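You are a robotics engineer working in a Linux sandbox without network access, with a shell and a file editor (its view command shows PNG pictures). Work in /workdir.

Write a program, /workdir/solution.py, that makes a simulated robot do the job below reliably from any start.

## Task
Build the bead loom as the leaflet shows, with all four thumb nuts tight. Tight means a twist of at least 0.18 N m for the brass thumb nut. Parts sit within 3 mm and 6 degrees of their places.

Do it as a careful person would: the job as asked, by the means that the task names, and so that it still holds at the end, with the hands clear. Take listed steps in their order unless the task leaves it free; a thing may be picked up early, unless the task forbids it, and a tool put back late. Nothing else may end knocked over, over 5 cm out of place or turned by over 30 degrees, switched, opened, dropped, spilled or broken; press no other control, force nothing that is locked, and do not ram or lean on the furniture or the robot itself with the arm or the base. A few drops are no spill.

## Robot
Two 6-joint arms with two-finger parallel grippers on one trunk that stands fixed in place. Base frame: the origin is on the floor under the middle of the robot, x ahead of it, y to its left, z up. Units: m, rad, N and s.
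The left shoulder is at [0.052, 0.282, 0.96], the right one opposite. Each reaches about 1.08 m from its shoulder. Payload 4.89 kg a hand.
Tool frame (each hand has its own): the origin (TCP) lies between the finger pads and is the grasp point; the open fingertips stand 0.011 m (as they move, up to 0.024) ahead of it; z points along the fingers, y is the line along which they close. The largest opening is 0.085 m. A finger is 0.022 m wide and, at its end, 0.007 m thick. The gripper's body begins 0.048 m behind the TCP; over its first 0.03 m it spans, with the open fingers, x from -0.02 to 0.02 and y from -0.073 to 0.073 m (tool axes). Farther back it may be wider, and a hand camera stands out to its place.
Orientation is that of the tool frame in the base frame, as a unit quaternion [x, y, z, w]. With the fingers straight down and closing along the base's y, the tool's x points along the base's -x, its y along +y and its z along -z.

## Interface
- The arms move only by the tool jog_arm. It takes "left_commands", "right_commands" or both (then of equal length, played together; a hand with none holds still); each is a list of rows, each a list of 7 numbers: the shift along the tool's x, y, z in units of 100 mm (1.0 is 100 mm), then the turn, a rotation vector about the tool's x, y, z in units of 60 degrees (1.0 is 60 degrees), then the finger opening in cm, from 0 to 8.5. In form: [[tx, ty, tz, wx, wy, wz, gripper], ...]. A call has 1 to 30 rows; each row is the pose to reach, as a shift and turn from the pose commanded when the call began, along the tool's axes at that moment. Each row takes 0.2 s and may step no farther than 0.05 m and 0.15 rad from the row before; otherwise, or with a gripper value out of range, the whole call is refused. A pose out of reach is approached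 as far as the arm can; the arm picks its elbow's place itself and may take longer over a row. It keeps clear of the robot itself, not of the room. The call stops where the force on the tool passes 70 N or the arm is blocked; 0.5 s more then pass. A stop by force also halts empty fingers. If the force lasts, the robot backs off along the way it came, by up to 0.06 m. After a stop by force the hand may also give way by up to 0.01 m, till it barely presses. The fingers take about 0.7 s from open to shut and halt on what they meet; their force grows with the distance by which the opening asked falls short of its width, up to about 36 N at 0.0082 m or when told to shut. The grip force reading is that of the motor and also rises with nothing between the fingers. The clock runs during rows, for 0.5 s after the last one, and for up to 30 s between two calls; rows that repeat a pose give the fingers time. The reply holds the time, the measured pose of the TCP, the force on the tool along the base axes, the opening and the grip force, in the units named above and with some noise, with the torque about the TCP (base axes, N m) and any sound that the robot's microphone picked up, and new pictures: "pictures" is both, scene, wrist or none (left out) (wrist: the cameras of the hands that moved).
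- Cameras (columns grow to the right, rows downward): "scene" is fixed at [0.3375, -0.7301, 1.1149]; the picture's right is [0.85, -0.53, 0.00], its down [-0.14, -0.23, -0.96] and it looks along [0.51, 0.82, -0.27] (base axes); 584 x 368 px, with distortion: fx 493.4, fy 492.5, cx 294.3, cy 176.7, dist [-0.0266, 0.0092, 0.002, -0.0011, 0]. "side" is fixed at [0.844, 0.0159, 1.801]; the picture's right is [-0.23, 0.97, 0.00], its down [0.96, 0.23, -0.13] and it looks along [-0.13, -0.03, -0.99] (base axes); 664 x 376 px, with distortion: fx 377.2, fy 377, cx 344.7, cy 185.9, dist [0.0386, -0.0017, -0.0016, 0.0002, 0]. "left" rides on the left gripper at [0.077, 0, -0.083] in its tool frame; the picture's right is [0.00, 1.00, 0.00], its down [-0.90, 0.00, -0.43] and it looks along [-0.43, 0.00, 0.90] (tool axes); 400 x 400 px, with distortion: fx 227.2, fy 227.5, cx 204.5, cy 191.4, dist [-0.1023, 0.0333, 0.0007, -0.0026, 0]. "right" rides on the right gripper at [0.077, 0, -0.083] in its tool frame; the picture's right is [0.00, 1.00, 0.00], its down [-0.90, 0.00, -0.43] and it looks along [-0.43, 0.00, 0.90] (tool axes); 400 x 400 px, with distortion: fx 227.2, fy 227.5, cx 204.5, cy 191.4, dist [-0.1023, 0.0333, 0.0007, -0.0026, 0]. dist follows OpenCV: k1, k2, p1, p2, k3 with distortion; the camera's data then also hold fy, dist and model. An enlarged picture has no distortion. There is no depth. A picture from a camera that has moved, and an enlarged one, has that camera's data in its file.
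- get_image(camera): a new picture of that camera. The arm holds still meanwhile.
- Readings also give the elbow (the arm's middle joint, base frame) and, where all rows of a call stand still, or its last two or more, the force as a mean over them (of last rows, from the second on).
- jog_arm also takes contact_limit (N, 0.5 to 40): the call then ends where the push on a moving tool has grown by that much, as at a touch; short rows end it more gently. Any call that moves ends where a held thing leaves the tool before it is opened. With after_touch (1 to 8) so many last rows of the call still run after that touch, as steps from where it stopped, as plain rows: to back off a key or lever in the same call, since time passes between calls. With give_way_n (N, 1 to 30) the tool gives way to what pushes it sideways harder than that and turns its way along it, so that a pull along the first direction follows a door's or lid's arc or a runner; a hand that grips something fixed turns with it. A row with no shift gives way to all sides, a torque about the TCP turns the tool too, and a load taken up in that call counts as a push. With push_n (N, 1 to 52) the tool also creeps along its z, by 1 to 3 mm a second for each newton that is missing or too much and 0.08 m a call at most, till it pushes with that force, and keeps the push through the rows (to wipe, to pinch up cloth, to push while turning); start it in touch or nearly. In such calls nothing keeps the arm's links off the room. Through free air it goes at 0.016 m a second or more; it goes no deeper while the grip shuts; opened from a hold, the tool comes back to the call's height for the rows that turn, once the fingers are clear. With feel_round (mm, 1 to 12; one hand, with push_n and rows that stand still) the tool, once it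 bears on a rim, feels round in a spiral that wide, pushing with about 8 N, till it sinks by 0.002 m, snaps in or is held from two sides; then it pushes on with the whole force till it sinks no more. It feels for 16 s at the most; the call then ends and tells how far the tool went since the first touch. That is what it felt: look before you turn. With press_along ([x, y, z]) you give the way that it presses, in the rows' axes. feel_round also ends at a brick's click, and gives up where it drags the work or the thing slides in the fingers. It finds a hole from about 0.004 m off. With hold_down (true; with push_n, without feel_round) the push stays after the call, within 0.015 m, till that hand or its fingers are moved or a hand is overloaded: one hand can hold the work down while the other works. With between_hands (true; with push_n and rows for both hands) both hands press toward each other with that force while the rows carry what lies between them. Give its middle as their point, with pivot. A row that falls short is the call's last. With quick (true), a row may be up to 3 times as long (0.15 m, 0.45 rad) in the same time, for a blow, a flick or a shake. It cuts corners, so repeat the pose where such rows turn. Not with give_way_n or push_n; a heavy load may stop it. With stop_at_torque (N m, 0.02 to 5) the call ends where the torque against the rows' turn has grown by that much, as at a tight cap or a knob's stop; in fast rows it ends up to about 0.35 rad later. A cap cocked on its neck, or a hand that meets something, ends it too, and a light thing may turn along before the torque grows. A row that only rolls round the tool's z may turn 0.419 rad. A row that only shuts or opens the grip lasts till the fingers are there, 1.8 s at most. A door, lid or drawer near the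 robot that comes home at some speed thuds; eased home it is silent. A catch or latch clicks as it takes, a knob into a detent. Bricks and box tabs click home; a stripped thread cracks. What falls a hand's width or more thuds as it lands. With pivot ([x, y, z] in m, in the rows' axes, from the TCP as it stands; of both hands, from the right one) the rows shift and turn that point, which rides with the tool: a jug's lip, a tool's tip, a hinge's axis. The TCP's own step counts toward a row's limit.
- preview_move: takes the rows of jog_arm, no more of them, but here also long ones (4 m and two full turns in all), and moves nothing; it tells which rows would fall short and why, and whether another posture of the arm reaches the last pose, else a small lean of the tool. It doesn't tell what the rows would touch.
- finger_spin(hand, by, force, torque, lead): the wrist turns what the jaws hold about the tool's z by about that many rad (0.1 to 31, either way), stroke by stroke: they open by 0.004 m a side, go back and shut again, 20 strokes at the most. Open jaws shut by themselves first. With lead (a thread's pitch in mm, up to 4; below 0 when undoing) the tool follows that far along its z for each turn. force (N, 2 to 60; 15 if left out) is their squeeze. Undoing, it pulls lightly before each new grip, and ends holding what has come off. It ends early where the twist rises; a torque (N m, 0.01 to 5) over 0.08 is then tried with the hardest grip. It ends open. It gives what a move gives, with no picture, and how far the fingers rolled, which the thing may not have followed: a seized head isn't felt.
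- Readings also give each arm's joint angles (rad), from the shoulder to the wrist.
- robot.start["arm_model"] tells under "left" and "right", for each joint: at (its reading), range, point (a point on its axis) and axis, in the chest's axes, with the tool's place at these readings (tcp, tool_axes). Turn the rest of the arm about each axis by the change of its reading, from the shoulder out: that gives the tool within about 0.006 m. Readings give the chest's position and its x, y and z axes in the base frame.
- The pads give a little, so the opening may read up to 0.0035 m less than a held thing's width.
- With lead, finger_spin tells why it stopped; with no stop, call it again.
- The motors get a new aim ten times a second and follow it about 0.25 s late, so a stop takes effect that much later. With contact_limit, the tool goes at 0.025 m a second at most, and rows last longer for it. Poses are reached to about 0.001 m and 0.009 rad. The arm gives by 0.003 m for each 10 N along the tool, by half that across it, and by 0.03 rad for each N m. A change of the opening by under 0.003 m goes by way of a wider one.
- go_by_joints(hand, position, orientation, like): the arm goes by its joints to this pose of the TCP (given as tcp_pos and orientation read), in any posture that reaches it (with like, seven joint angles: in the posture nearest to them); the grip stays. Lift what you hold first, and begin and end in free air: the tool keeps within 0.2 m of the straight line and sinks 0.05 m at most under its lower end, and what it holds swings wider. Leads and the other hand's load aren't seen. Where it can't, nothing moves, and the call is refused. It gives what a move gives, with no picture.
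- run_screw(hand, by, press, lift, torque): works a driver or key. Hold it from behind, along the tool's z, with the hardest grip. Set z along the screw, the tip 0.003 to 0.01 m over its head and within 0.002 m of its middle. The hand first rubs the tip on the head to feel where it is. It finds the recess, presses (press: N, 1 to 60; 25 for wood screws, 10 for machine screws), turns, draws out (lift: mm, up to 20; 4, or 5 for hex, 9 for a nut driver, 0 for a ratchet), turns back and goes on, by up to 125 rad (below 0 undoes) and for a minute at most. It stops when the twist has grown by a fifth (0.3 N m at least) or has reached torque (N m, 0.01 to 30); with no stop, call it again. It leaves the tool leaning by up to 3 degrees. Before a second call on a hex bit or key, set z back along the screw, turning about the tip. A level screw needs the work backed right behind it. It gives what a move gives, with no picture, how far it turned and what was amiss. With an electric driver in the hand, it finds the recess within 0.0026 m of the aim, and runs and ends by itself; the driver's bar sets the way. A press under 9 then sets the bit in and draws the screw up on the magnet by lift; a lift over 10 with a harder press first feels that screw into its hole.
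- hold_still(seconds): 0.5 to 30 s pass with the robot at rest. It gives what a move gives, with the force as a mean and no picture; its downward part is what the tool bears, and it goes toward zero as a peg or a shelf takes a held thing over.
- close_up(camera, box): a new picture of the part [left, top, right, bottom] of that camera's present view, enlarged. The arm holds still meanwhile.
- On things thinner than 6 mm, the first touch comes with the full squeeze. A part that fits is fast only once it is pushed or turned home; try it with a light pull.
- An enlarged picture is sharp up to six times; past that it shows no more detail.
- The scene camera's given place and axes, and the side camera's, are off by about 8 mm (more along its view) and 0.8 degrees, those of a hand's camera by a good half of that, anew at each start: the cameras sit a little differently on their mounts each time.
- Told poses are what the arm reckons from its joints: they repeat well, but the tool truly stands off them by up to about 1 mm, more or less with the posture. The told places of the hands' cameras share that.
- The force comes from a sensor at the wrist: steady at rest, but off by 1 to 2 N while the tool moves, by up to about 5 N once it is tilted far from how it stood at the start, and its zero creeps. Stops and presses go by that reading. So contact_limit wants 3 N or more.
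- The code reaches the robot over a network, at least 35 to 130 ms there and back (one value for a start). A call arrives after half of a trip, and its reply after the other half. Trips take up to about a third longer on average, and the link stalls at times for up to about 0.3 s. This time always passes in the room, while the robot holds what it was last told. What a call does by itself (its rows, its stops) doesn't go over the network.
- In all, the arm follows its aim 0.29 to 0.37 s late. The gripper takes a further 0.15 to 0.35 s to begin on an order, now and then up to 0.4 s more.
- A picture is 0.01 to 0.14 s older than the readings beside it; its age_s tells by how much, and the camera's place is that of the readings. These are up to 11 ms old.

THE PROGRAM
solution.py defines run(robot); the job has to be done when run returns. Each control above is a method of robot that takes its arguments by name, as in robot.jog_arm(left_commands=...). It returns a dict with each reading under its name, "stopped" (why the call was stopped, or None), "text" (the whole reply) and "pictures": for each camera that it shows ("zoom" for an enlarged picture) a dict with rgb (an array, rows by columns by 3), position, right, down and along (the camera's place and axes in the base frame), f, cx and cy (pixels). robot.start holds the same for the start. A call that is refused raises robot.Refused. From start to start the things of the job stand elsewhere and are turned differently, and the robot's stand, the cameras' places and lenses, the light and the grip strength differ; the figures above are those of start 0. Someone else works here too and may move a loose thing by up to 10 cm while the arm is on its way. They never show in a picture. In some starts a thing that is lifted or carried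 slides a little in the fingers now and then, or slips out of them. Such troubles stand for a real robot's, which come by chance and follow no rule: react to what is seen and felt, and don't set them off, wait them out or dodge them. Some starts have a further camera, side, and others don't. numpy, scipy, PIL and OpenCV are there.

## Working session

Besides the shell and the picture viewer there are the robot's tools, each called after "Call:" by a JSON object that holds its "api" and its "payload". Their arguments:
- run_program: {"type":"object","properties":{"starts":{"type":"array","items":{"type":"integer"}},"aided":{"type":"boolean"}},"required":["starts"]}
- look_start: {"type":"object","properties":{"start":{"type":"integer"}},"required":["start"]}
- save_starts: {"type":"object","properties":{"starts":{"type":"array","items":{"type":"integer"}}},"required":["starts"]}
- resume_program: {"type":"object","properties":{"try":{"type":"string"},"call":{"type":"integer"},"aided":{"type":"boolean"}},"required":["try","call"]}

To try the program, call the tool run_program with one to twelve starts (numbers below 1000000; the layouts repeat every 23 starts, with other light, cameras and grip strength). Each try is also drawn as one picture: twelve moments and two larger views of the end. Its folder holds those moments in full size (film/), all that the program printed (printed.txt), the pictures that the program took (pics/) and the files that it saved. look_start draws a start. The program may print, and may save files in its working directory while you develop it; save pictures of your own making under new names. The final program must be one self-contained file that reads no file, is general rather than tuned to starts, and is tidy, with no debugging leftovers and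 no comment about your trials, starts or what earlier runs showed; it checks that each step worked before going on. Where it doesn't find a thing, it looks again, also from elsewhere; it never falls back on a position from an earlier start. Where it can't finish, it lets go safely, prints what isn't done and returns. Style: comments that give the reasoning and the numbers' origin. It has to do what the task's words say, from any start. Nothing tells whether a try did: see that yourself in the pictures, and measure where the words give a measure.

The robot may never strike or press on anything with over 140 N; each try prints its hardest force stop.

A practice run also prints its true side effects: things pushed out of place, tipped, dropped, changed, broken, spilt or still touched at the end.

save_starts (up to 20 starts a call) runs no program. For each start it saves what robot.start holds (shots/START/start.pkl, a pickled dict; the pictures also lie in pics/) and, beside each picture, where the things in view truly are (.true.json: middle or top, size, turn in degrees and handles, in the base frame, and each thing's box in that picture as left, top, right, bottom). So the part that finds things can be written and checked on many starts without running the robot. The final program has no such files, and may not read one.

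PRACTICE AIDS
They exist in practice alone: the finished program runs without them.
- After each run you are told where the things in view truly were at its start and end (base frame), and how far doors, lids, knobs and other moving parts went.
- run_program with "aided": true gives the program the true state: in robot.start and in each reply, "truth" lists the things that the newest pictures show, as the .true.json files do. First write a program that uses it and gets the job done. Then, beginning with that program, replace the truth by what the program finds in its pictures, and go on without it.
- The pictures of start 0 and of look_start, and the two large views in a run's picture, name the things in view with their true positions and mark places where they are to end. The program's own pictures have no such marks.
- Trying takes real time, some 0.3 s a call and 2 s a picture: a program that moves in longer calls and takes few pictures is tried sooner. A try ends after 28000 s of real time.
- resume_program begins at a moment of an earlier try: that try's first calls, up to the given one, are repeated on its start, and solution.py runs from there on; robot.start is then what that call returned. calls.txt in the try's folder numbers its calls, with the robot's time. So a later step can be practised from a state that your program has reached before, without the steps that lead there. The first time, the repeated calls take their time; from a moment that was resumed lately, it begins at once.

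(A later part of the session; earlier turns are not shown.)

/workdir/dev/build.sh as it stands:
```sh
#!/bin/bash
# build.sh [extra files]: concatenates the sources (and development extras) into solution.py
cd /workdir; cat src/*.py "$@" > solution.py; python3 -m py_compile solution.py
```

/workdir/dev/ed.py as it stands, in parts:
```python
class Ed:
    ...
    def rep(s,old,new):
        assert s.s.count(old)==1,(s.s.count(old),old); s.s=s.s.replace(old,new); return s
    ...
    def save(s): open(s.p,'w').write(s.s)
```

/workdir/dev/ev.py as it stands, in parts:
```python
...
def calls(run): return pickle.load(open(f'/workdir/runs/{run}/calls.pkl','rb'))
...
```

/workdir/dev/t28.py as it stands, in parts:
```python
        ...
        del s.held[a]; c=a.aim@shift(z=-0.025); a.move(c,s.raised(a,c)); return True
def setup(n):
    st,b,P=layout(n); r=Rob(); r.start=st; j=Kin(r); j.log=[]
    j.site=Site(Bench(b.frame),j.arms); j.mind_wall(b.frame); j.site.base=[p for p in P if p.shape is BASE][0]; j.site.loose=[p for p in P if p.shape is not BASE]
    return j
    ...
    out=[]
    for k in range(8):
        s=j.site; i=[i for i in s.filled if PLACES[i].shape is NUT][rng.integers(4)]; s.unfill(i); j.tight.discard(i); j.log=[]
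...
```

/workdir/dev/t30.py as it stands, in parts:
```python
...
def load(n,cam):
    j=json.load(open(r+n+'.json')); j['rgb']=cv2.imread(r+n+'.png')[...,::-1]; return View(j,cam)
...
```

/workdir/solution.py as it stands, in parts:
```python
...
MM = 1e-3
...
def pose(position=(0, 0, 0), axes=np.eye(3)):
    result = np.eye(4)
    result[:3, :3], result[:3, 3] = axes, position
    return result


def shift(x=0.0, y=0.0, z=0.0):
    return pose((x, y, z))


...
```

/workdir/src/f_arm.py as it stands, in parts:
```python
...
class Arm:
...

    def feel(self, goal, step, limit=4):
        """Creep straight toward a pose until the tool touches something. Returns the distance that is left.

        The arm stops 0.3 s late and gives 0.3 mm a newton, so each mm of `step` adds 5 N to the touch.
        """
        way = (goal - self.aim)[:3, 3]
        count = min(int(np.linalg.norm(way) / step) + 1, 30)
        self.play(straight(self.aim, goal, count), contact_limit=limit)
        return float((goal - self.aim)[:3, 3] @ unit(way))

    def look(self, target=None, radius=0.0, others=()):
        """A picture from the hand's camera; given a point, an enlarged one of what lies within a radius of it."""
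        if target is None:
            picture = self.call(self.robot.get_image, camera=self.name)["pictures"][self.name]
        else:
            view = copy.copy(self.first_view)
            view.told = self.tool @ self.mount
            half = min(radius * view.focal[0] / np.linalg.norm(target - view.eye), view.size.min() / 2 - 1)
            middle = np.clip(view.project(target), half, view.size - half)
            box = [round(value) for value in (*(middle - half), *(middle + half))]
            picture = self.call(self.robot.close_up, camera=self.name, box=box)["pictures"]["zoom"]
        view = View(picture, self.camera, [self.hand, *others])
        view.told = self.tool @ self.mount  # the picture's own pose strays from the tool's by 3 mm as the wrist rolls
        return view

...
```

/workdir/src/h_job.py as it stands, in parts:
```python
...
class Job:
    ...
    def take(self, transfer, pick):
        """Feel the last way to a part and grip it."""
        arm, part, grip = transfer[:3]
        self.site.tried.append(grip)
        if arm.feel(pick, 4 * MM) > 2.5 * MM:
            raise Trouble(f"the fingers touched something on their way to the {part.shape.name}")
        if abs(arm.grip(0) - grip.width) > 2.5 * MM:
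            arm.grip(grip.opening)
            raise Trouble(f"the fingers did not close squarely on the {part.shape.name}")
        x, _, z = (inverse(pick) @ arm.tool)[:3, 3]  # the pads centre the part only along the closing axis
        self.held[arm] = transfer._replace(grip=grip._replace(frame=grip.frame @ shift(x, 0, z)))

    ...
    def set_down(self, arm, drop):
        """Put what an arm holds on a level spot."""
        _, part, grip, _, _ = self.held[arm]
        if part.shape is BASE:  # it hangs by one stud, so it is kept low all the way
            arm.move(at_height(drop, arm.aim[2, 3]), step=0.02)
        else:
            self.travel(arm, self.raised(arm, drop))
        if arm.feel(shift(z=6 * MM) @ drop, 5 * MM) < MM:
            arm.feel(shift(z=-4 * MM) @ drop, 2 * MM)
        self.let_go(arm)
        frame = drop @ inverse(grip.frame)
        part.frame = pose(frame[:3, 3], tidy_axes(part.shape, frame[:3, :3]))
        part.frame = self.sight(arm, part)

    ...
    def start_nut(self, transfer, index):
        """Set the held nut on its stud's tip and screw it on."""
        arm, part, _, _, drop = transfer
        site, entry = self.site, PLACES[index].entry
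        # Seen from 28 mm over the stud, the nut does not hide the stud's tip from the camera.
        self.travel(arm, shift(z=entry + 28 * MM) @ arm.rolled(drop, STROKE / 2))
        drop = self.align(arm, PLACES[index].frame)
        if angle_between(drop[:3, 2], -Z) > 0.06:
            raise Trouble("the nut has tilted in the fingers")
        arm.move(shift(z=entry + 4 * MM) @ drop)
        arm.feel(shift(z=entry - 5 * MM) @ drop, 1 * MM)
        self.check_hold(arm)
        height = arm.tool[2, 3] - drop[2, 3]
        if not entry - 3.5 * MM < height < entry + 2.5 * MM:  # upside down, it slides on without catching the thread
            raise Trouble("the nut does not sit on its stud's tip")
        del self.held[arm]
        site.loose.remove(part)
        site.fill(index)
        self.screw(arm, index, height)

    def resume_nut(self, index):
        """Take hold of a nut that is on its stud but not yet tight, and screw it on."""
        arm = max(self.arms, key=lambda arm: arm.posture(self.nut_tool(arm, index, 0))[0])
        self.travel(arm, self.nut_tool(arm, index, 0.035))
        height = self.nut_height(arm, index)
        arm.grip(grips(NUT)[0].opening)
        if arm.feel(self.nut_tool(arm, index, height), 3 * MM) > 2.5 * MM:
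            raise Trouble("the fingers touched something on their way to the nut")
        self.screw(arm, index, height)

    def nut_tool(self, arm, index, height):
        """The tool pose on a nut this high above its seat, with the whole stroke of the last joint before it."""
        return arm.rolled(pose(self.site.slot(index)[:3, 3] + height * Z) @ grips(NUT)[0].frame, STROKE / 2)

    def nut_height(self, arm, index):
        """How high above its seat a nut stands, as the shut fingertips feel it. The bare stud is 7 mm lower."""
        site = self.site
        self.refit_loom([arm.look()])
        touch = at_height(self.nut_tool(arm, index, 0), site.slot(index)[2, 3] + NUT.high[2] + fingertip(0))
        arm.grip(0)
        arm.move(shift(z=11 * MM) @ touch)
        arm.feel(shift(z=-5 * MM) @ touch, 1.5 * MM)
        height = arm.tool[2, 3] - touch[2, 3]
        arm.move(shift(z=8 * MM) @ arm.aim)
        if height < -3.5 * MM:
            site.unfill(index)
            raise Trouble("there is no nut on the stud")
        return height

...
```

```bash
cd /workdir/dev; cat > e_tmp.py <<'E'
from ed import Ed
e=Ed('f_arm.py')
e.rep('''    def feel(self, goal, step, limit=4):''','''    def feel(self, goal, step):''')
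e.rep('''contact_limit=limit)''','''contact_limit=4)''')
e.rep('''    def look(self, target=None''','''    def reaches(self, goal, step, slack=2.5 * MM):
        """Feel toward a pose. True if at most `slack` is left; an earlier touch may be noise, so it has to repeat."""
        return any(self.feel(goal, step) < slack for _ in range(2))

    def look(self, target=None''')
e.save()
e=Ed('h_job.py')
e.rep('''        if arm.feel(pick, 4 * MM) > 2.5 * MM:''','''        if not arm.reaches(pick, 4 * MM):''')
e.rep('''        if arm.feel(shift(z=6 * MM) @ drop, 5 * MM) < MM:''','''        if arm.reaches(shift(z=6 * MM) @ drop, 5 * MM, slack=MM):''')
e.rep('''        arm.feel(shift(z=entry - 5 * MM) @ drop, 1 * MM)''','''        arm.reaches(shift(z=entry - 5 * MM) @ drop, 1 * MM, slack=7.5 * MM)''')
e.rep('''        if arm.feel(self.nut_tool(arm, index, height), 3 * MM) > 2.5 * MM:''','''        if not arm.reaches(self.nut_tool(arm, index, height), 3 * MM):''')
e.rep('''        arm.feel(shift(z=-5 * MM) @ touch, 1.5 * MM)''','''        arm.reaches(shift(z=-5 * MM) @ touch, 1.5 * MM, slack=8 * MM)''')
e.save()
E
python3 e_tmp.py; rm e_tmp.py; cd ..; grep -n "feel(\|reaches(" src/*.py; dev/build.sh; awk 'length>120' solution.py | wc -l
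cd dev; cat > t32.py <<'E'
import pickle,glob
n=0
for f in sorted(glob.glob('/workdir/runs/0[234]*/calls.pkl')):
    try: c=pickle.load(open(f,'rb'))
    except Exception: continue
    k=[r for m,a,r in c if m=='jog_arm' and isinstance(r,dict)]
    n+=len(k); bad=sum('out of reach' in r['text'] for r in k)
    if bad: print(f,bad)
print(n)
E
python3 t32.py; timeout 100 python3 replay.py 041_start252 2>&1 | tail -5; tail -3 /tmp/replay.txt | cut -c1-200
```

```text
src/f_arm.py:188:    def feel(self, goal, step):
src/f_arm.py:198:    def reaches(self, goal, step, slack=2.5 * MM):
src/f_arm.py:200:        return any(self.feel(goal, step) < slack for _ in range(2))
src/h_job.py:173:        if not arm.reaches(pick, 4 * MM):
src/h_job.py:230:            arm.feel(shift(z=-8 * MM) @ change @ pick, 1.5 * MM)
src/h_job.py:265:        if arm.reaches(shift(z=6 * MM) @ drop, 5 * MM, slack=MM):
src/h_job.py:266:            arm.feel(shift(z=-4 * MM) @ drop, 2 * MM)
src/h_job.py:342:                if height() > max(level + MM, SEATED) and arm.feel(shift(z=level) @ drop, step) > 0.8 * MM:
src/h_job.py:381:        arm.reaches(shift(z=entry - 5 * MM) @ drop, 1 * MM, slack=7.5 * MM)
src/h_job.py:397:        if not arm.reaches(self.nut_tool(arm, index, height), 3 * MM):
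src/h_job.py:412:        arm.reaches(shift(z=-5 * MM) @ touch, 1.5 * MM, slack=8 * MM)
0
/workdir/runs/024_start14/calls.pkl 10
6873
Trouble: the right arm was stopped (stopped in row 10 (right hand): the held thing left the tool; the commanded pose is now the measured one).
Trouble: the nut is not where it was expected.
Trouble: the right arm was stopped (stopped in row 8 (right hand): the held thing left the tool; the commanded pose is now the measured one).
The loom is built and all four nuts are tight.
t 1033.0 calls 448 cpu 93
> free_hands
  #446 t=1026.2 R 2rows  [765.2 -68.6 896.6] F [-0.5 -1.1 -1.1] Tz 0.000 w 0.0 j -2.85 
  #447 t=1033.0 R 30rows  [ 460.3 -419.6 1009.6] F [-0.3  0.3 -0.7] Tz 0.020 w 0.0 j -0.34 
```

```bash
cd /workdir/dev; sed -i 's/^def setup(n):/def _nudge(s,t): s.log.append("N"); t.part.frame=t.drop@inverse(t.pick)@t.part.frame\nKin.nudge=_nudge\ndef setup(n):/; s/for k in range(8):/for k in range(4):/' t28.py; (timeout 100 python3 t28.py 1 2 5 7 10 0 3 4 > d5.txt 2>&1 &); timeout 100 python3 t28.py 2 11 14 18 6 8 9 13 > d6.txt 2>&1; cat d5.txt d6.txt | cut -c1-170
```

```text
2 13 [] -step -0.044 -turn -0.131 berth 0.414 wall 0.096 reach 0.039 -roll -1.316 -side -0.000
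11 18 [] -step -0.045 -turn -0.139 berth 0.414 wall 0.039 reach 0.012 -roll -1.396 -side -0.386
    ['LRR', 'RL', 'LLL', 'RR'] -step -0.045 -turn -0.133 berth 0.260 wall 0.024 reach 0.008 -roll -2.682 -side -0.774
14 18 [] -step -0.044 -turn -0.131 berth 0.317 wall 0.070 reach 0.018 -roll -1.343 -side -0.240
    ['LLL', 'LL', 'LLL', 'RL'] -step -0.045 -turn -0.133 berth 0.358 wall 0.117 reach 0.011 -roll -0.537 -side -0.448
18 16 [] -step -0.045 -turn -0.131 berth 0.443 wall 0.069 reach 0.012 -roll -1.249 -side -0.128
    ['RRL', 'LL', 'LLL', 'RL'] -step -0.045 -turn -0.133 berth 0.284 wall 0.032 reach 0.010 -roll -2.422 -side -0.769
6 16 [] -step -0.044 -turn -0.135 berth 0.399 wall 0.039 reach 0.014 -roll -1.343 -side -0.223
    ['RRR', 'LL', 'RRL', 'LL'] -step -0.043 -turn -0.133 berth 0.322 wall 0.119 reach 0.042 -roll -2.714 -side -0.783
8 15 [] -step -0.044 -turn -0.134 berth 0.420 wall 0.039 reach 0.014 -roll -1.432 -side -0.223
    ['LLL', 'RL', 'RRL', 'RR'] -step -0.045 -turn -0.133 berth 0.301 wall 0.012 reach 0.002 -roll -2.069 -side -0.783
9 17 [] -step -0.044 -turn -0.138 berth 0.387 wall 0.020 reach 0.013 -roll -2.875 -side -0.703
    ['LLL', 'LL', 'LLL', 'RL'] -step -0.044 -turn -0.133 berth 0.387 wall 0.008 reach 0.028 -roll -2.028 -side -0.779
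13 18 [] -step -0.045 -turn -0.135 berth 0.316 wall 0.046 reach 0.005 -roll -2.771 -side -0.703
```

```bash
cd /workdir; pkill -f t28.py; dev/build.sh; cp solution.py dev/solution_044.py; cp -r src dev/src_044
```

```text
(no output)
```

Call:
{"api": "run_program", "payload": {"starts": [932,939,920,921,923,924,926,928,931,934,938,940]}}

```text
start 932: the program ran to its end; ended at 1344 s after 560 calls; force stops 0; side effects: none; picture: runs/044_start932/film.png
truly, at the start (base frame, m): bead loom base middle [0.925, 0.025, 0.792], turned -90.0 degrees; teal bead dish middle [0.806, 0.038, 0.759], turned -67.0 degrees; notched loom side middle [0.86, 0.215, 0.775], turned 0.0 degrees; loom cap rail middle [0.86, -0.165, 0.762], turned 0.0 degrees; warp roller middle [0.935, 0.334, 0.766], turned -90.0 degrees; coil bar middle [0.935, -0.281, 0.766], turned -90.0 degrees; notched loom side middle [0.945, 0.425, 0.748], turned 179.0 degrees; loom cap rail middle [0.86, -0.215, 0.762], turned 0.0 degrees; warp roller middle [0.8, 0.334, 0.766], turned -90.0 degrees; coil bar middle [0.8, -0.281, 0.766], turned -90.0 degrees; brass thumb nut middle [0.682, -0.247, 0.749], turned 83.0 degrees; brass thumb nut middle [0.836, -0.088, 0.757], turned -27.0 degrees; brass thumb nut middle [0.678, 0.028, 0.747], turned -176.0 degrees; brass thumb nut middle [0.686, 0.187, 0.751], turned -117.0 degrees; blue bead board middle [0.86, 0.025, 0.753], turned -90.0 degrees
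truly, at the end (base frame, m): bead loom base middle [0.807, 0.015, 0.792], turned -91.0 degrees; teal bead dish middle [0.807, 0.016, 0.776], turned -91.0 degrees; notched loom side middle [0.847, 0.014, 0.792], turned -91.0 degrees; loom cap rail middle [0.768, 0.016, 0.821], turned 89.0 degrees; warp roller middle [0.808, 0.126, 0.791], turned -91.0 degrees; coil bar middle [0.809, 0.094, 0.811], turned -90.0 degrees; notched loom side middle [0.768, 0.015, 0.792], turned 90.0 degrees; loom cap rail middle [0.847, 0.014, 0.821], turned 89.0 degrees; warp roller middle [0.806, -0.097, 0.791], turned -91.0 degrees; coil bar middle [0.807, -0.065, 0.811], turned -91.0 degrees; brass thumb nut middle [0.768, 0.065, 0.833], turned -119.0 degrees; brass thumb nut middle [0.847, -0.036, 0.833], turned 109.0 degrees; brass thumb nut middle [0.848, 0.064, 0.833], turned -50.0 degrees; brass thumb nut middle [0.767, -0.035, 0.833], turned -11.0 degrees
Trouble: the left arm was stopped (stopped in row 13 (left hand): the held thing left the tool; the commanded pose is now the measured one).
Trouble: the left arm was stopped (stopped in row 20 (left hand): the held thing left the tool; the commanded pose is now the measured one).
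Trouble: the fingers did not close squarely on the nut.
Trouble: the right arm was stopped (stopped in row 3 (right hand): the held thing left the tool; the commanded pose is now the measured one).
The loom is built and all four nuts are tight.

start 939: the program ran to its end; ended at 1018 s after 473 calls; force stops 0; side effects: none; picture: runs/044_start939/film.png
truly, at the start (base frame, m): bead loom base middle [0.875, -0.025, 0.792], turned -90.0 degrees; teal bead dish middle [0.725, -0.003, 0.759], turned -178.0 degrees; notched loom side middle [0.81, 0.165, 0.775], turned 0.0 degrees; loom cap rail middle [0.81, -0.215, 0.762], turned 0.0 degrees; warp roller middle [0.885, 0.284, 0.766], turned -90.0 degrees; coil bar middle [0.885, -0.331, 0.766], turned -90.0 degrees; notched loom side middle [0.81, 0.22, 0.775], turned 0.0 degrees; loom cap rail middle [0.81, -0.265, 0.762], turned 0.0 degrees; warp roller middle [0.75, 0.284, 0.766], turned -90.0 degrees; coil bar middle [0.75, -0.331, 0.766], turned -90.0 degrees; brass thumb nut middle [0.62, 0.037, 0.747], turned -107.0 degrees; brass thumb nut middle [0.623, -0.216, 0.747], turned -45.0 degrees; brass thumb nut middle [0.715, -0.399, 0.747], turned 140.0 degrees; brass thumb nut middle [0.789, 0.092, 0.757], turned -73.0 degrees; blue bead board middle [0.81, -0.025, 0.753], turned -90.0 degrees
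truly, at the end (base frame, m): bead loom base middle [0.814, -0.012, 0.792], turned -89.0 degrees; teal bead dish middle [0.814, -0.011, 0.776], turned 91.0 degrees; notched loom side middle [0.775, -0.013, 0.792], turned -89.0 degrees; loom cap rail middle [0.775, -0.012, 0.821], turned 91.0 degrees; warp roller middle [0.818, -0.124, 0.791], turned -89.0 degrees; coil bar middle [0.817, -0.092, 0.811], turned -89.0 degrees; notched loom side middle [0.855, -0.011, 0.792], turned -89.0 degrees; loom cap rail middle [0.855, -0.011, 0.821], turned 91.0 degrees; warp roller middle [0.813, 0.1, 0.791], turned -89.0 degrees; coil bar middle [0.813, 0.068, 0.811], turned -89.0 degrees; brass thumb nut middle [0.773, 0.037, 0.833], turned 14.0 degrees; brass thumb nut middle [0.856, -0.061, 0.833], turned 100.0 degrees; brass thumb nut middle [0.776, -0.063, 0.833], turned 21.0 degrees; brass thumb nut middle [0.853, 0.039, 0.833], turned 67.0 degrees
Trouble: the base is not where it was expected.
Trouble: the right arm was stopped (stopped in row 7 (right hand): the held thing left the tool; the commanded pose is now the measured one).
Trouble: the right arm was stopped (stopped in row 9 (right hand): the held thing left the tool; the commanded pose is now the measured one).
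Trouble: the left arm was stopped (stopped in row 9 (left hand): the held thing left the tool; the commanded pose is now the measured one).
The loom is built and all four nuts are tight.

start 920: the program ran to its end; ended at 945 s after 430 calls; force stops 0; side effects: none; picture: runs/044_start920/film.png
truly, at the start (base frame, m): bead loom base middle [0.875, 0.025, 0.792], turned -90.0 degrees; teal bead dish middle [0.698, 0.022, 0.759], turned 77.0 degrees; notched loom side middle [0.81, 0.215, 0.775], turned 0.0 degrees; loom cap rail middle [0.81, -0.165, 0.762], turned 0.0 degrees; warp roller middle [0.885, 0.334, 0.766], turned -90.0 degrees; coil bar middle [0.885, -0.281, 0.766], turned -90.0 degrees; notched loom side middle [0.81, 0.27, 0.775], turned 0.0 degrees; loom cap rail middle [0.81, -0.215, 0.762], turned 0.0 degrees; warp roller middle [0.75, 0.334, 0.766], turned -90.0 degrees; coil bar middle [0.75, -0.281, 0.766], turned -90.0 degrees; brass thumb nut middle [0.769, -0.048, 0.757], turned -61.0 degrees; brass thumb nut middle [0.635, -0.099, 0.749], turned -35.0 degrees; brass thumb nut middle [0.748, -0.11, 0.757], turned 47.0 degrees; brass thumb nut middle [0.63, -0.033, 0.747], turned 70.0 degrees; blue bead board middle [0.81, 0.025, 0.753], turned -90.0 degrees
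truly, at the end (base frame, m): bead loom base middle [0.804, 0.018, 0.792], turned -89.0 degrees; teal bead dish middle [0.805, 0.018, 0.776], turned 91.0 degrees; notched loom side middle [0.765, 0.017, 0.792], turned -89.0 degrees; loom cap rail middle [0.764, 0.018, 0.821], turned 90.0 degrees; warp roller middle [0.807, -0.094, 0.791], turned -89.0 degrees; coil bar middle [0.806, -0.062, 0.811], turned -89.0 degrees; notched loom side middle [0.844, 0.018, 0.792], turned -89.0 degrees; loom cap rail middle [0.845, 0.019, 0.821], turned 91.0 degrees; warp roller middle [0.804, 0.13, 0.791], turned -89.0 degrees; coil bar middle [0.804, 0.097, 0.811], turned -89.0 degrees; brass thumb nut middle [0.845, -0.031, 0.833], turned 85.0 degrees; brass thumb nut middle [0.764, 0.067, 0.833], turned 108.0 degrees; brass thumb nut middle [0.844, 0.069, 0.833], turned -157.0 degrees; brass thumb nut middle [0.765, -0.033, 0.833], turned -133.0 degrees
The loom is built and all four nuts are tight.

start 921: the program ran to its end; ended at 929 s after 408 calls; force stops 0; side effects: none; picture: runs/044_start921/film.png
truly, at the start (base frame, m): bead loom base middle [0.922, 0.031, 0.792], turned -90.0 degrees; teal bead dish middle [0.776, 0.038, 0.759], turned 28.0 degrees; notched loom side middle [0.857, 0.221, 0.775], turned 0.0 degrees; loom cap rail middle [0.858, -0.159, 0.762], turned 0.0 degrees; warp roller middle [0.932, 0.34, 0.766], turned -90.0 degrees; coil bar middle [0.933, -0.275, 0.766], turned -90.0 degrees; notched loom side middle [0.788, 0.293, 0.775], turned -177.0 degrees; loom cap rail middle [0.858, -0.209, 0.762], turned 0.0 degrees; warp roller middle [0.797, 0.34, 0.766], turned -90.0 degrees; coil bar middle [0.798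, -0.275, 0.766], turned -90.0 degrees; brass thumb nut middle [0.746, -0.115, 0.757], turned -69.0 degrees; brass thumb nut middle [0.815, -0.119, 0.757], turned 51.0 degrees; brass thumb nut middle [0.85, -0.315, 0.757], turned -63.0 degrees; brass thumb nut middle [0.699, 0.121, 0.757], turned 2.0 degrees; blue bead board middle [0.857, 0.031, 0.753], turned -90.0 degrees
truly, at the end (base frame, m): bead loom base middle [0.783, 0.05, 0.792], turned -92.0 degrees; teal bead dish middle [0.783, 0.05, 0.776], turned -92.0 degrees; notched loom side middle [0.743, 0.05, 0.792], turned -92.0 degrees; loom cap rail middle [0.744, 0.05, 0.821], turned 88.0 degrees; warp roller middle [0.787, 0.161, 0.791], turned -92.0 degrees; coil bar middle [0.786, 0.128, 0.811], turned -92.0 degrees; notched loom side middle [0.824, 0.048, 0.792], turned 88.0 degrees; loom cap rail middle [0.823, 0.048, 0.821], turned 88.0 degrees; warp roller middle [0.78, -0.063, 0.791], turned -92.0 degrees; coil bar middle [0.781, -0.031, 0.811], turned -92.0 degrees; brass thumb nut middle [0.745, 0.101, 0.833], turned 124.0 degrees; brass thumb nut middle [0.822, -0.002, 0.833], turned 156.0 degrees; brass thumb nut middle [0.742, 0.001, 0.833], turned 114.0 degrees; brass thumb nut middle [0.825, 0.098, 0.833], turned 126.0 degrees
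Trouble: the nut is not where it was expected.
The loom is built and all four nuts are tight.

start 923: the program ran to its end; ended at 1038 s after 462 calls; force stops 0; side effects: none; picture: runs/044_start923/film.png
truly, at the start (base frame, m): bead loom base middle [0.875, 0.025, 0.792], turned -90.0 degrees; teal bead dish middle [0.677, 0.081, 0.759], turned 168.0 degrees; notched loom side middle [0.81, 0.215, 0.775], turned 0.0 degrees; loom cap rail middle [0.81, -0.165, 0.762], turned 0.0 degrees; warp roller middle [0.885, 0.334, 0.766], turned -90.0 degrees; coil bar middle [0.885, -0.281, 0.766], turned -90.0 degrees; notched loom side middle [0.81, 0.27, 0.775], turned 0.0 degrees; loom cap rail middle [0.81, -0.215, 0.762], turned 0.0 degrees; warp roller middle [0.75, 0.334, 0.766], turned -90.0 degrees; coil bar middle [0.75, -0.281, 0.766], turned -90.0 degrees; brass thumb nut middle [0.619, -0.039, 0.747], turned 55.0 degrees; brass thumb nut middle [0.766, 0.154, 0.757], turned 133.0 degrees; brass thumb nut middle [0.623, -0.159, 0.747], turned -83.0 degrees; brass thumb nut middle [0.613, -0.11, 0.747], turned 49.0 degrees; blue bead board middle [0.81, 0.025, 0.753], turned -90.0 degrees
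truly, at the end (base frame, m): bead loom base middle [0.806, 0.016, 0.792], turned -90.0 degrees; teal bead dish middle [0.806, 0.017, 0.776], turned 90.0 degrees; notched loom side middle [0.766, 0.016, 0.792], turned -90.0 degrees; loom cap rail middle [0.766, 0.017, 0.821], turned 90.0 degrees; warp roller middle [0.807, -0.096, 0.791], turned -90.0 degrees; coil bar middle [0.806, 0.096, 0.811], turned -90.0 degrees; notched loom side middle [0.846, 0.016, 0.792], turned -90.0 degrees; loom cap rail middle [0.846, 0.017, 0.821], turned 90.0 degrees; warp roller middle [0.806, 0.128, 0.791], turned -90.0 degrees; coil bar middle [0.807, -0.064, 0.811], turned -90.0 degrees; brass thumb nut middle [0.766, 0.066, 0.833], turned 51.0 degrees; brass thumb nut middle [0.846, 0.066, 0.833], turned -108.0 degrees; brass thumb nut middle [0.846, -0.034, 0.833], turned 77.0 degrees; brass thumb nut middle [0.766, -0.034, 0.833], turned 178.0 degrees
Trouble: the right arm was stopped (stopped in row 10 (right hand): the held thing left the tool; the commanded pose is now the measured one).
Trouble: the left arm was stopped (stopped in row 8 (left hand): the held thing left the tool; the commanded pose is now the measured one).
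Trouble: the right arm was stopped (stopped in row 9 (right hand): the held thing left the tool; the commanded pose is now the measured one).
Trouble: the nut is not where it was expected.
The loom is built and all four nuts are tight.

start 924: the program ran to its end; ended at 1135 s after 488 calls; force stops 0; side effects: none; picture: runs/044_start924/film.png
truly, at the start (base frame, m): bead loom base middle [0.875, 0.125, 0.792], turned -90.0 degrees; teal bead dish middle [0.746, 0.229, 0.759], turned -69.0 degrees; notched loom side middle [0.777, 0.329, 0.775], turned -177.0 degrees; loom cap rail middle [0.81, -0.065, 0.762], turned 0.0 degrees; warp roller middle [0.885, 0.434, 0.766], turned -90.0 degrees; coil bar middle [0.885, -0.181, 0.766], turned -90.0 degrees; notched loom side middle [0.81, 0.37, 0.775], turned 0.0 degrees; loom cap rail middle [0.81, -0.115, 0.762], turned 0.0 degrees; warp roller middle [0.75, 0.434, 0.766], turned -90.0 degrees; coil bar middle [0.75, -0.181, 0.766], turned -90.0 degrees; brass thumb nut middle [0.707, 0.035, 0.757], turned -124.0 degrees; brass thumb nut middle [0.634, -0.101, 0.749], turned 87.0 degrees; brass thumb nut middle [0.853, -0.269, 0.747], turned -142.0 degrees; brass thumb nut middle [0.659, -0.013, 0.757], turned -22.0 degrees; blue bead board middle [0.81, 0.125, 0.753], turned -90.0 degrees
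truly, at the end (base frame, m): bead loom base middle [0.745, 0.12, 0.792], turned -92.0 degrees; teal bead dish middle [0.744, 0.121, 0.776], turned -92.0 degrees; notched loom side middle [0.785, 0.118, 0.792], turned 88.0 degrees; loom cap rail middle [0.706, 0.121, 0.821], turned 88.0 degrees; warp roller middle [0.742, 0.008, 0.791], turned -92.0 degrees; coil bar middle [0.743, 0.04, 0.811], turned -92.0 degrees; notched loom side middle [0.705, 0.121, 0.792], turned -92.0 degrees; loom cap rail middle [0.785, 0.118, 0.821], turned 88.0 degrees; warp roller middle [0.748, 0.231, 0.791], turned -92.0 degrees; coil bar middle [0.748, 0.199, 0.811], turned -92.0 degrees; brass thumb nut middle [0.783, 0.068, 0.833], turned 11.0 degrees; brass thumb nut middle [0.707, 0.171, 0.833], turned -131.0 degrees; brass thumb nut middle [0.703, 0.071, 0.833], turned -16.0 degrees; brass thumb nut middle [0.787, 0.168, 0.833], turned 117.0 degrees
Trouble: the nut does not get tight.
The loom is built and all four nuts are tight.

start 926: the program ran to its end; ended at 1175 s after 549 calls; force stops 0; side effects: none; picture: runs/044_start926/film.png
truly, at the start (base frame, m): bead loom base middle [0.875, 0.075, 0.792], turned -90.0 degrees; teal bead dish middle [0.751, 0.082, 0.759], turned 87.0 degrees; notched loom side middle [0.81, 0.265, 0.775], turned 0.0 degrees; loom cap rail middle [0.81, -0.115, 0.762], turned 0.0 degrees; warp roller middle [0.885, 0.384, 0.766], turned -90.0 degrees; coil bar middle [0.885, -0.231, 0.766], turned -90.0 degrees; notched loom side middle [0.81, 0.32, 0.775], turned 0.0 degrees; loom cap rail middle [0.81, -0.165, 0.762], turned 0.0 degrees; warp roller middle [0.75, 0.384, 0.766], turned -90.0 degrees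; coil bar middle [0.75, -0.231, 0.766], turned -90.0 degrees; brass thumb nut middle [0.662, 0.042, 0.757], turned 22.0 degrees; brass thumb nut middle [0.768, -0.032, 0.757], turned 97.0 degrees; brass thumb nut middle [0.628, -0.083, 0.747], turned -165.0 degrees; brass thumb nut middle [0.668, 0.18, 0.757], turned -20.0 degrees
truly, at the end (base frame, m): bead loom base middle [0.777, 0.078, 0.792], turned -90.0 degrees; teal bead dish middle [0.778, 0.077, 0.776], turned 90.0 degrees; notched loom side middle [0.817, 0.078, 0.792], turned -90.0 degrees; loom cap rail middle [0.737, 0.078, 0.821], turned 90.0 degrees; warp roller middle [0.778, -0.034, 0.791], turned -90.0 degrees; coil bar middle [0.778, 0.158, 0.811], turned -90.0 degrees; notched loom side middle [0.737, 0.078, 0.792], turned -90.0 degrees; loom cap rail middle [0.816, 0.078, 0.821], turned 90.0 degrees; warp roller middle [0.778, 0.189, 0.791], turned -90.0 degrees; coil bar middle [0.778, -0.001, 0.811], turned -90.0 degrees; brass thumb nut middle [0.817, 0.028, 0.833], turned 160.0 degrees; brass thumb nut middle [0.737, 0.028, 0.833], turned -95.0 degrees; brass thumb nut middle [0.737, 0.128, 0.833], turned -23.0 degrees; brass thumb nut middle [0.817, 0.128, 0.833], turned -65.0 degrees
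Trouble: the right arm was stopped (stopped in row 9 (right hand): the held thing left the tool; the commanded pose is now the measured one).
Trouble: the left arm was stopped (stopped in row 7 (left hand): the held thing left the tool; the commanded pose is now the measured one).
Trouble: the right arm was stopped (stopped in row 17 (right hand): the held thing left the tool; the commanded pose is now the measured one).
Trouble: the nut has tilted in the fingers.
The loom is built and all four nuts are tight.

start 928: the program ran to its end; ended at 954 s after 441 calls; force stops 0; side effects: none; picture: runs/044_start928/film.png
truly, at the start (base frame, m): bead loom base middle [0.875, 0.075, 0.792], turned -90.0 degrees; teal bead dish middle [0.751, 0.163, 0.759], turned 88.0 degrees; notched loom side middle [0.81, 0.265, 0.775], turned 0.0 degrees; loom cap rail middle [0.81, -0.115, 0.762], turned 0.0 degrees; warp roller middle [0.885, 0.384, 0.766], turned -90.0 degrees; coil bar middle [0.885, -0.231, 0.766], turned -90.0 degrees; notched loom side middle [0.81, 0.32, 0.775], turned 0.0 degrees; loom cap rail middle [0.81, -0.165, 0.762], turned 0.0 degrees; warp roller middle [0.75, 0.384, 0.766], turned -90.0 degrees; coil bar middle [0.75, -0.231, 0.766], turned -90.0 degrees; brass thumb nut middle [0.652, -0.047, 0.757], turned -71.0 degrees; brass thumb nut middle [0.661, -0.269, 0.757], turned 72.0 degrees; brass thumb nut middle [0.621, 0.115, 0.747], turned -111.0 degrees; brass thumb nut middle [0.619, 0.172, 0.747], turned -27.0 degrees
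truly, at the end (base frame, m): bead loom base middle [0.774, 0.068, 0.792], turned -89.0 degrees; teal bead dish middle [0.774, 0.067, 0.776], turned 91.0 degrees; notched loom side middle [0.814, 0.068, 0.792], turned -90.0 degrees; loom cap rail middle [0.735, 0.067, 0.821], turned 90.0 degrees; warp roller middle [0.775, -0.044, 0.791], turned -89.0 degrees; coil bar middle [0.775, -0.012, 0.811], turned -90.0 degrees; notched loom side middle [0.734, 0.067, 0.792], turned -90.0 degrees; loom cap rail middle [0.814, 0.068, 0.821], turned 90.0 degrees; warp roller middle [0.773, 0.18, 0.791], turned -90.0 degrees; coil bar middle [0.774, 0.148, 0.811], turned -90.0 degrees; brass thumb nut middle [0.814, 0.118, 0.833], turned 88.0 degrees; brass thumb nut middle [0.735, 0.017, 0.833], turned -127.0 degrees; brass thumb nut middle [0.734, 0.117, 0.833], turned 21.0 degrees; brass thumb nut middle [0.815, 0.018, 0.833], turned 107.0 degrees
Trouble: the dish is not between the fingers.
The loom is built and all four nuts are tight.

start 931: the program ran to its end; ended at 1053 s after 464 calls; force stops 0; side effects: none; picture: runs/044_start931/film.png
truly, at the start (base frame, m): bead loom base middle [0.925, 0.075, 0.792], turned -90.0 degrees; teal bead dish middle [0.747, 0.118, 0.759], turned 147.0 degrees; notched loom side middle [0.86, 0.265, 0.775], turned 0.0 degrees; loom cap rail middle [0.86, -0.115, 0.762], turned 0.0 degrees; warp roller middle [0.935, 0.384, 0.766], turned -90.0 degrees; coil bar middle [0.935, -0.231, 0.766], turned -90.0 degrees; notched loom side middle [0.828, 0.337, 0.775], turned 6.0 degrees; loom cap rail middle [0.86, -0.165, 0.762], turned 0.0 degrees; warp roller middle [0.8, 0.384, 0.766], turned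 -90.0 degrees; coil bar middle [0.8, -0.231, 0.766], turned -90.0 degrees; brass thumb nut middle [0.687, 0.272, 0.751], turned -155.0 degrees; brass thumb nut middle [0.697, -0.034, 0.757], turned 81.0 degrees; brass thumb nut middle [0.799, -0.068, 0.757], turned 12.0 degrees; brass thumb nut middle [0.76, -0.295, 0.749], turned -76.0 degrees
truly, at the end (base frame, m): bead loom base middle [0.784, 0.052, 0.792], turned -91.0 degrees; teal bead dish middle [0.784, 0.052, 0.776], turned 89.0 degrees; notched loom side middle [0.824, 0.05, 0.792], turned -92.0 degrees; loom cap rail middle [0.744, 0.053, 0.821], turned 89.0 degrees; warp roller middle [0.781, -0.06, 0.791], turned -91.0 degrees; coil bar middle [0.785, 0.131, 0.811], turned -92.0 degrees; notched loom side middle [0.744, 0.053, 0.792], turned -92.0 degrees; loom cap rail middle [0.824, 0.051, 0.821], turned 88.0 degrees; warp roller middle [0.788, 0.163, 0.791], turned -92.0 degrees; coil bar middle [0.782, -0.028, 0.811], turned -92.0 degrees; brass thumb nut middle [0.745, 0.103, 0.833], turned -47.0 degrees; brass thumb nut middle [0.825, 0.101, 0.833], turned -152.0 degrees; brass thumb nut middle [0.823, 0.001, 0.833], turned 143.0 degrees; brass thumb nut middle [0.743, 0.003, 0.833], turned 179.0 degrees
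Trouble: the left arm was stopped (stopped in row 7 (left hand): the held thing left the tool; the commanded pose is now the measured one).
Trouble: the left arm was stopped (stopped in row 7 (left hand): the held thing left the tool; the commanded pose is now the measured one).
Trouble: the right arm was stopped (stopped in row 13 (right hand): the held thing left the tool; the commanded pose is now the measured one).
The loom is built and all four nuts are tight.

start 934: the program ran to its end; ended at 956 s after 432 calls; force stops 0; side effects: none; picture: runs/044_start934/film.png
truly, at the start (base frame, m): bead loom base middle [0.875, 0.125, 0.792], turned -90.0 degrees; teal bead dish middle [0.726, 0.016, 0.759], turned -132.0 degrees; notched loom side middle [0.81, 0.315, 0.775], turned 0.0 degrees; loom cap rail middle [0.81, -0.065, 0.762], turned 0.0 degrees; warp roller middle [0.885, 0.434, 0.766], turned -90.0 degrees; coil bar middle [0.885, -0.181, 0.766], turned -90.0 degrees; notched loom side middle [0.81, 0.37, 0.775], turned 0.0 degrees; loom cap rail middle [0.81, -0.115, 0.762], turned 0.0 degrees; warp roller middle [0.75, 0.434, 0.766], turned -90.0 degrees; coil bar middle [0.75, -0.181, 0.766], turned -90.0 degrees; brass thumb nut middle [0.635, 0.108, 0.749], turned 60.0 degrees; brass thumb nut middle [0.711, 0.109, 0.757], turned -62.0 degrees; brass thumb nut middle [0.792, -0.267, 0.747], turned 107.0 degrees; brass thumb nut middle [0.678, 0.254, 0.757], turned -179.0 degrees; blue bead board middle [0.81, 0.125, 0.753], turned -90.0 degrees
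truly, at the end (base frame, m): bead loom base middle [0.731, 0.119, 0.792], turned -85.0 degrees; teal bead dish middle [0.734, 0.119, 0.776], turned -87.0 degrees; notched loom side middle [0.771, 0.122, 0.792], turned -85.0 degrees; loom cap rail middle [0.691, 0.116, 0.821], turned 95.0 degrees; warp roller middle [0.74, 0.007, 0.791], turned -86.0 degrees; coil bar middle [0.738, 0.04, 0.811], turned -85.0 degrees; notched loom side middle [0.691, 0.116, 0.792], turned -85.0 degrees; loom cap rail middle [0.77, 0.122, 0.821], turned 95.0 degrees; warp roller middle [0.721, 0.231, 0.791], turned -85.0 degrees; coil bar middle [0.725, 0.198, 0.811], turned -85.0 degrees; brass thumb nut middle [0.687, 0.165, 0.833], turned -163.0 degrees; brass thumb nut middle [0.775, 0.072, 0.833], turned 73.0 degrees; brass thumb nut middle [0.695, 0.066, 0.833], turned -145.0 degrees; brass thumb nut middle [0.767, 0.172, 0.833], turned -40.0 degrees
Trouble: the right arm was stopped (stopped in row 8 (right hand): the held thing left the tool; the commanded pose is now the measured one).
The loom is built and all four nuts are tight.

start 938: the program ran to its end; ended at 854 s after 379 calls; force stops 0; side effects: none; picture: runs/044_start938/film.png
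truly, at the start (base frame, m): bead loom base middle [0.875, 0.025, 0.792], turned -90.0 degrees; teal bead dish middle [0.703, -0.072, 0.759], turned 1.0 degrees; notched loom side middle [0.81, 0.215, 0.775], turned 0.0 degrees; loom cap rail middle [0.81, -0.165, 0.762], turned 0.0 degrees; warp roller middle [0.885, 0.334, 0.766], turned -90.0 degrees; coil bar middle [0.885, -0.281, 0.766], turned -90.0 degrees; notched loom side middle [0.81, 0.27, 0.775], turned 0.0 degrees; loom cap rail middle [0.81, -0.215, 0.762], turned 0.0 degrees; warp roller middle [0.75, 0.334, 0.766], turned -90.0 degrees; coil bar middle [0.75, -0.281, 0.766], turned -90.0 degrees; brass thumb nut middle [0.758, -0.332, 0.757], turned 104.0 degrees; brass thumb nut middle [0.628, 0.077, 0.747], turned -143.0 degrees; brass thumb nut middle [0.661, 0.016, 0.757], turned -102.0 degrees; brass thumb nut middle [0.636, 0.201, 0.751], turned -82.0 degrees; blue bead board middle [0.81, 0.025, 0.753], turned -90.0 degrees
truly, at the end (base frame, m): bead loom base middle [0.807, 0.017, 0.792], turned -89.0 degrees; teal bead dish middle [0.807, 0.016, 0.776], turned 91.0 degrees; notched loom side middle [0.768, 0.017, 0.792], turned -89.0 degrees; loom cap rail middle [0.768, 0.016, 0.821], turned 91.0 degrees; warp roller middle [0.81, -0.094, 0.791], turned -89.0 degrees; coil bar middle [0.809, -0.063, 0.811], turned -89.0 degrees; notched loom side middle [0.847, 0.018, 0.792], turned -89.0 degrees; loom cap rail middle [0.848, 0.018, 0.821], turned 91.0 degrees; warp roller middle [0.805, 0.13, 0.791], turned -89.0 degrees; coil bar middle [0.807, 0.097, 0.811], turned -89.0 degrees; brass thumb nut middle [0.768, -0.034, 0.833], turned -97.0 degrees; brass thumb nut middle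 [0.846, 0.068, 0.833], turned -26.0 degrees; brass thumb nut middle [0.848, -0.032, 0.833], turned -17.0 degrees; brass thumb nut middle [0.766, 0.066, 0.833], turned 45.0 degrees
The loom is built and all four nuts are tight.

start 940: the program ran to its end; ended at 799 s after 352 calls; force stops 0; side effects: none; picture: runs/044_start940/film.png
truly, at the start (base frame, m): bead loom base middle [0.875, -0.025, 0.792], turned -90.0 degrees; teal bead dish middle [0.661, 0.022, 0.759], turned -74.0 degrees; notched loom side middle [0.81, 0.165, 0.775], turned 0.0 degrees; loom cap rail middle [0.81, -0.215, 0.762], turned 0.0 degrees; warp roller middle [0.885, 0.284, 0.766], turned -90.0 degrees; coil bar middle [0.885, -0.331, 0.766], turned -90.0 degrees; notched loom side middle [0.81, 0.22, 0.775], turned 0.0 degrees; loom cap rail middle [0.81, -0.265, 0.762], turned 0.0 degrees; warp roller middle [0.75, 0.284, 0.766], turned -90.0 degrees; coil bar middle [0.75, -0.331, 0.766], turned -90.0 degrees; brass thumb nut middle [0.72, -0.171, 0.757], turned -95.0 degrees; brass thumb nut middle [0.864, -0.406, 0.747], turned 84.0 degrees; brass thumb nut middle [0.786, -0.025, 0.757], turned 49.0 degrees; brass thumb nut middle [0.805, -0.396, 0.749], turned -37.0 degrees; blue bead board middle [0.81, -0.025, 0.753], turned -90.0 degrees
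truly, at the end (base frame, m): bead loom base middle [0.809, -0.016, 0.792], turned -91.0 degrees; teal bead dish middle [0.809, -0.015, 0.776], turned -91.0 degrees; notched loom side middle [0.769, -0.015, 0.792], turned -91.0 degrees; loom cap rail middle [0.769, -0.014, 0.821], turned 89.0 degrees; warp roller middle [0.809, -0.128, 0.791], turned -91.0 degrees; coil bar middle [0.811, 0.065, 0.811], turned -91.0 degrees; notched loom side middle [0.849, -0.016, 0.792], turned -91.0 degrees; loom cap rail middle [0.849, -0.016, 0.821], turned 89.0 degrees; warp roller middle [0.812, 0.097, 0.791], turned -91.0 degrees; coil bar middle [0.808, -0.095, 0.811], turned -91.0 degrees; brass thumb nut middle [0.848, -0.066, 0.833], turned -9.0 degrees; brass thumb nut middle [0.77, 0.035, 0.833], turned -33.0 degrees; brass thumb nut middle [0.85, 0.034, 0.833], turned -173.0 degrees; brass thumb nut middle [0.768, -0.065, 0.833], turned -162.0 degrees
The loom is built and all four nuts are tight.
```

```bash
cd /workdir; cmp solution.py dev/solution_044.py && echo same; ls runs/044_start934; ls runs/044_start934/pics | grep png | tr '\n' ' '; echo; python3 - <<'E'
L=[l.split() for l in open('runs/044_start934/calls.txt') if l[0].isdigit()]
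print(' '.join(f"{l[0]}:{l[3][:3]}@{float(l[1]):.0f}" for l in L[:190]))
E
```

```text
same
calls.txt
film
film.png
pics
printed.txt
solution.py
000_left.png 000_right.png 000_scene.png 000_side.png 008_left.png 010_left.png 013_left.png 015_left.png 018_left.png 022_right.png 024_right.png 027_right.png 029_right.png 032_right.png 035_zoom.png 048_zoom.png 051_zoom.png 062_zoom.png 066_zoom.png 078_zoom.png 081_left.png 092_left.png 096_zoom.png 103_right.png 110_right.png 114_left.png 121_left.png 131_left.png 133_left.png 140_left.png 149_left.png 151_zoom.png 158_left.png 166_left.png 168_zoom.png 175_left.png 182_left.png 186_zoom.png 192_right.png 198_right.png 200_zoom.png 211_left.png 213_left.png 215_left.png 217_left.png 219_left.png 223_right.png 225_right.png 227_right.png 229_right.png 231_right.png 234_zoom.png 240_right.png 245_right.png 248_right.png 254_right.png 264_right.png 266_right.png 272_right.png 279_right.png 281_zoom.png 289_right.png 290_zoom.png 322_right.png 331_zoom.png 337_left.png 338_zoom.png 361_left.png 369_zoom.png 375_right.png 376_zoom.png 404_right.png 411_zoom.png 422_zoom.png 424_zoom.png 431_right.png 432_zoom.png 475_right.png 
1:jog@2 2:jog@4 3:jog@5 4:jog@8 5:jog@12 6:get@12 7:jog@15 8:get@15 9:jog@18 10:get@18 11:jog@20 12:get@20 13:jog@23 14:get@23 15:jog@26 16:jog@29 17:get@29 18:jog@32 19:get@32 20:jog@35 21:get@35 22:jog@37 23:get@37 24:jog@40 25:get@40 26:jog@69 27:clo@69 28:jog@70 29:jog@72 30:jog@74 31:jog@75 32:jog@78 33:jog@83 34:jog@85 35:jog@87 36:jog@89 37:clo@89 38:jog@94 39:clo@94 40:jog@95 41:jog@97 42:jog@99 43:jog@100 44:jog@104 45:jog@109 46:jog@110 47:jog@112 48:clo@112 49:jog@116 50:jog@119 51:clo@120 52:jog@121 53:jog@122 54:jog@124 55:jog@126 56:jog@129 57:jog@134 58:jog@136 59:jog@137 60:jog@139 61:clo@139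 62:jog@143 63:get@143 64:jog@144 65:jog@147 66:jog@148 67:jog@150 68:jog@152 69:jog@154 70:jog@155 71:jog@157 72:jog@158 73:get@158 74:jog@162 75:jog@166 76:clo@166 77:jog@167 78:jog@168 79:jog@170 80:jog@172 81:jog@176 82:get@177 83:jog@178 84:jog@180 85:jog@184 86:jog@186 87:jog@188 88:get@188 89:jog@193 90:jog@196 91:get@196 92:jog@198 93:jog@200 94:jog@202 95:jog@203 96:jog@207 97:get@207 98:jog@209 99:jog@210 100:jog@214 101:jog@216 102:jog@218 103:jog@220 104:jog@222 105:jog@223 106:get@223 107:jog@227 108:get@228 109:jog@229 110:jog@231 111:jog@233 112:jog@234 113:jog@238 114:get@238 115:jog@240 116:jog@242 117:jog@247 118:jog@249 119:jog@251 120:jog@252 121:jog@254 122:get@254 123:jog@258 124:clo@258 125:jog@260 126:jog@262 127:jog@263 128:jog@264 129:jog@269 130:get@269 131:jog@270 132:jog@273 133:jog@274 134:jog@276 135:jog@278 136:jog@279 137:get@280 138:jog@284 139:clo@284 140:jog@286 141:jog@288 142:jog@289 143:jog@290 144:jog@293 145:get@294 146:jog@295 147:jog@298 148:jog@299 149:jog@301 150:jog@302 151:jog@304 152:get@304 153:jog@307 154:jog@312 155:clo@312 156:jog@313 157:jog@314 158:jog@316 159:jog@317 160:jog@321 161:get@321 162:jog@322 163:jog@325 164:jog@326 165:jog@328 166:get@328 167:jog@331 168:clo@331 169:jog@333 170:jog@334 171:jog@336 172:jog@337 173:jog@339 174:jog@340 175:jog@341 176:jog@345 177:jog@347 178:get@347 179:jog@350 180:get@350 181:jog@353 182:get@353 183:jog@355 184:get@355 185:jog@358 186:get@358 187:jog@361 188:jog@364 189:get@364 190:jog@367
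```

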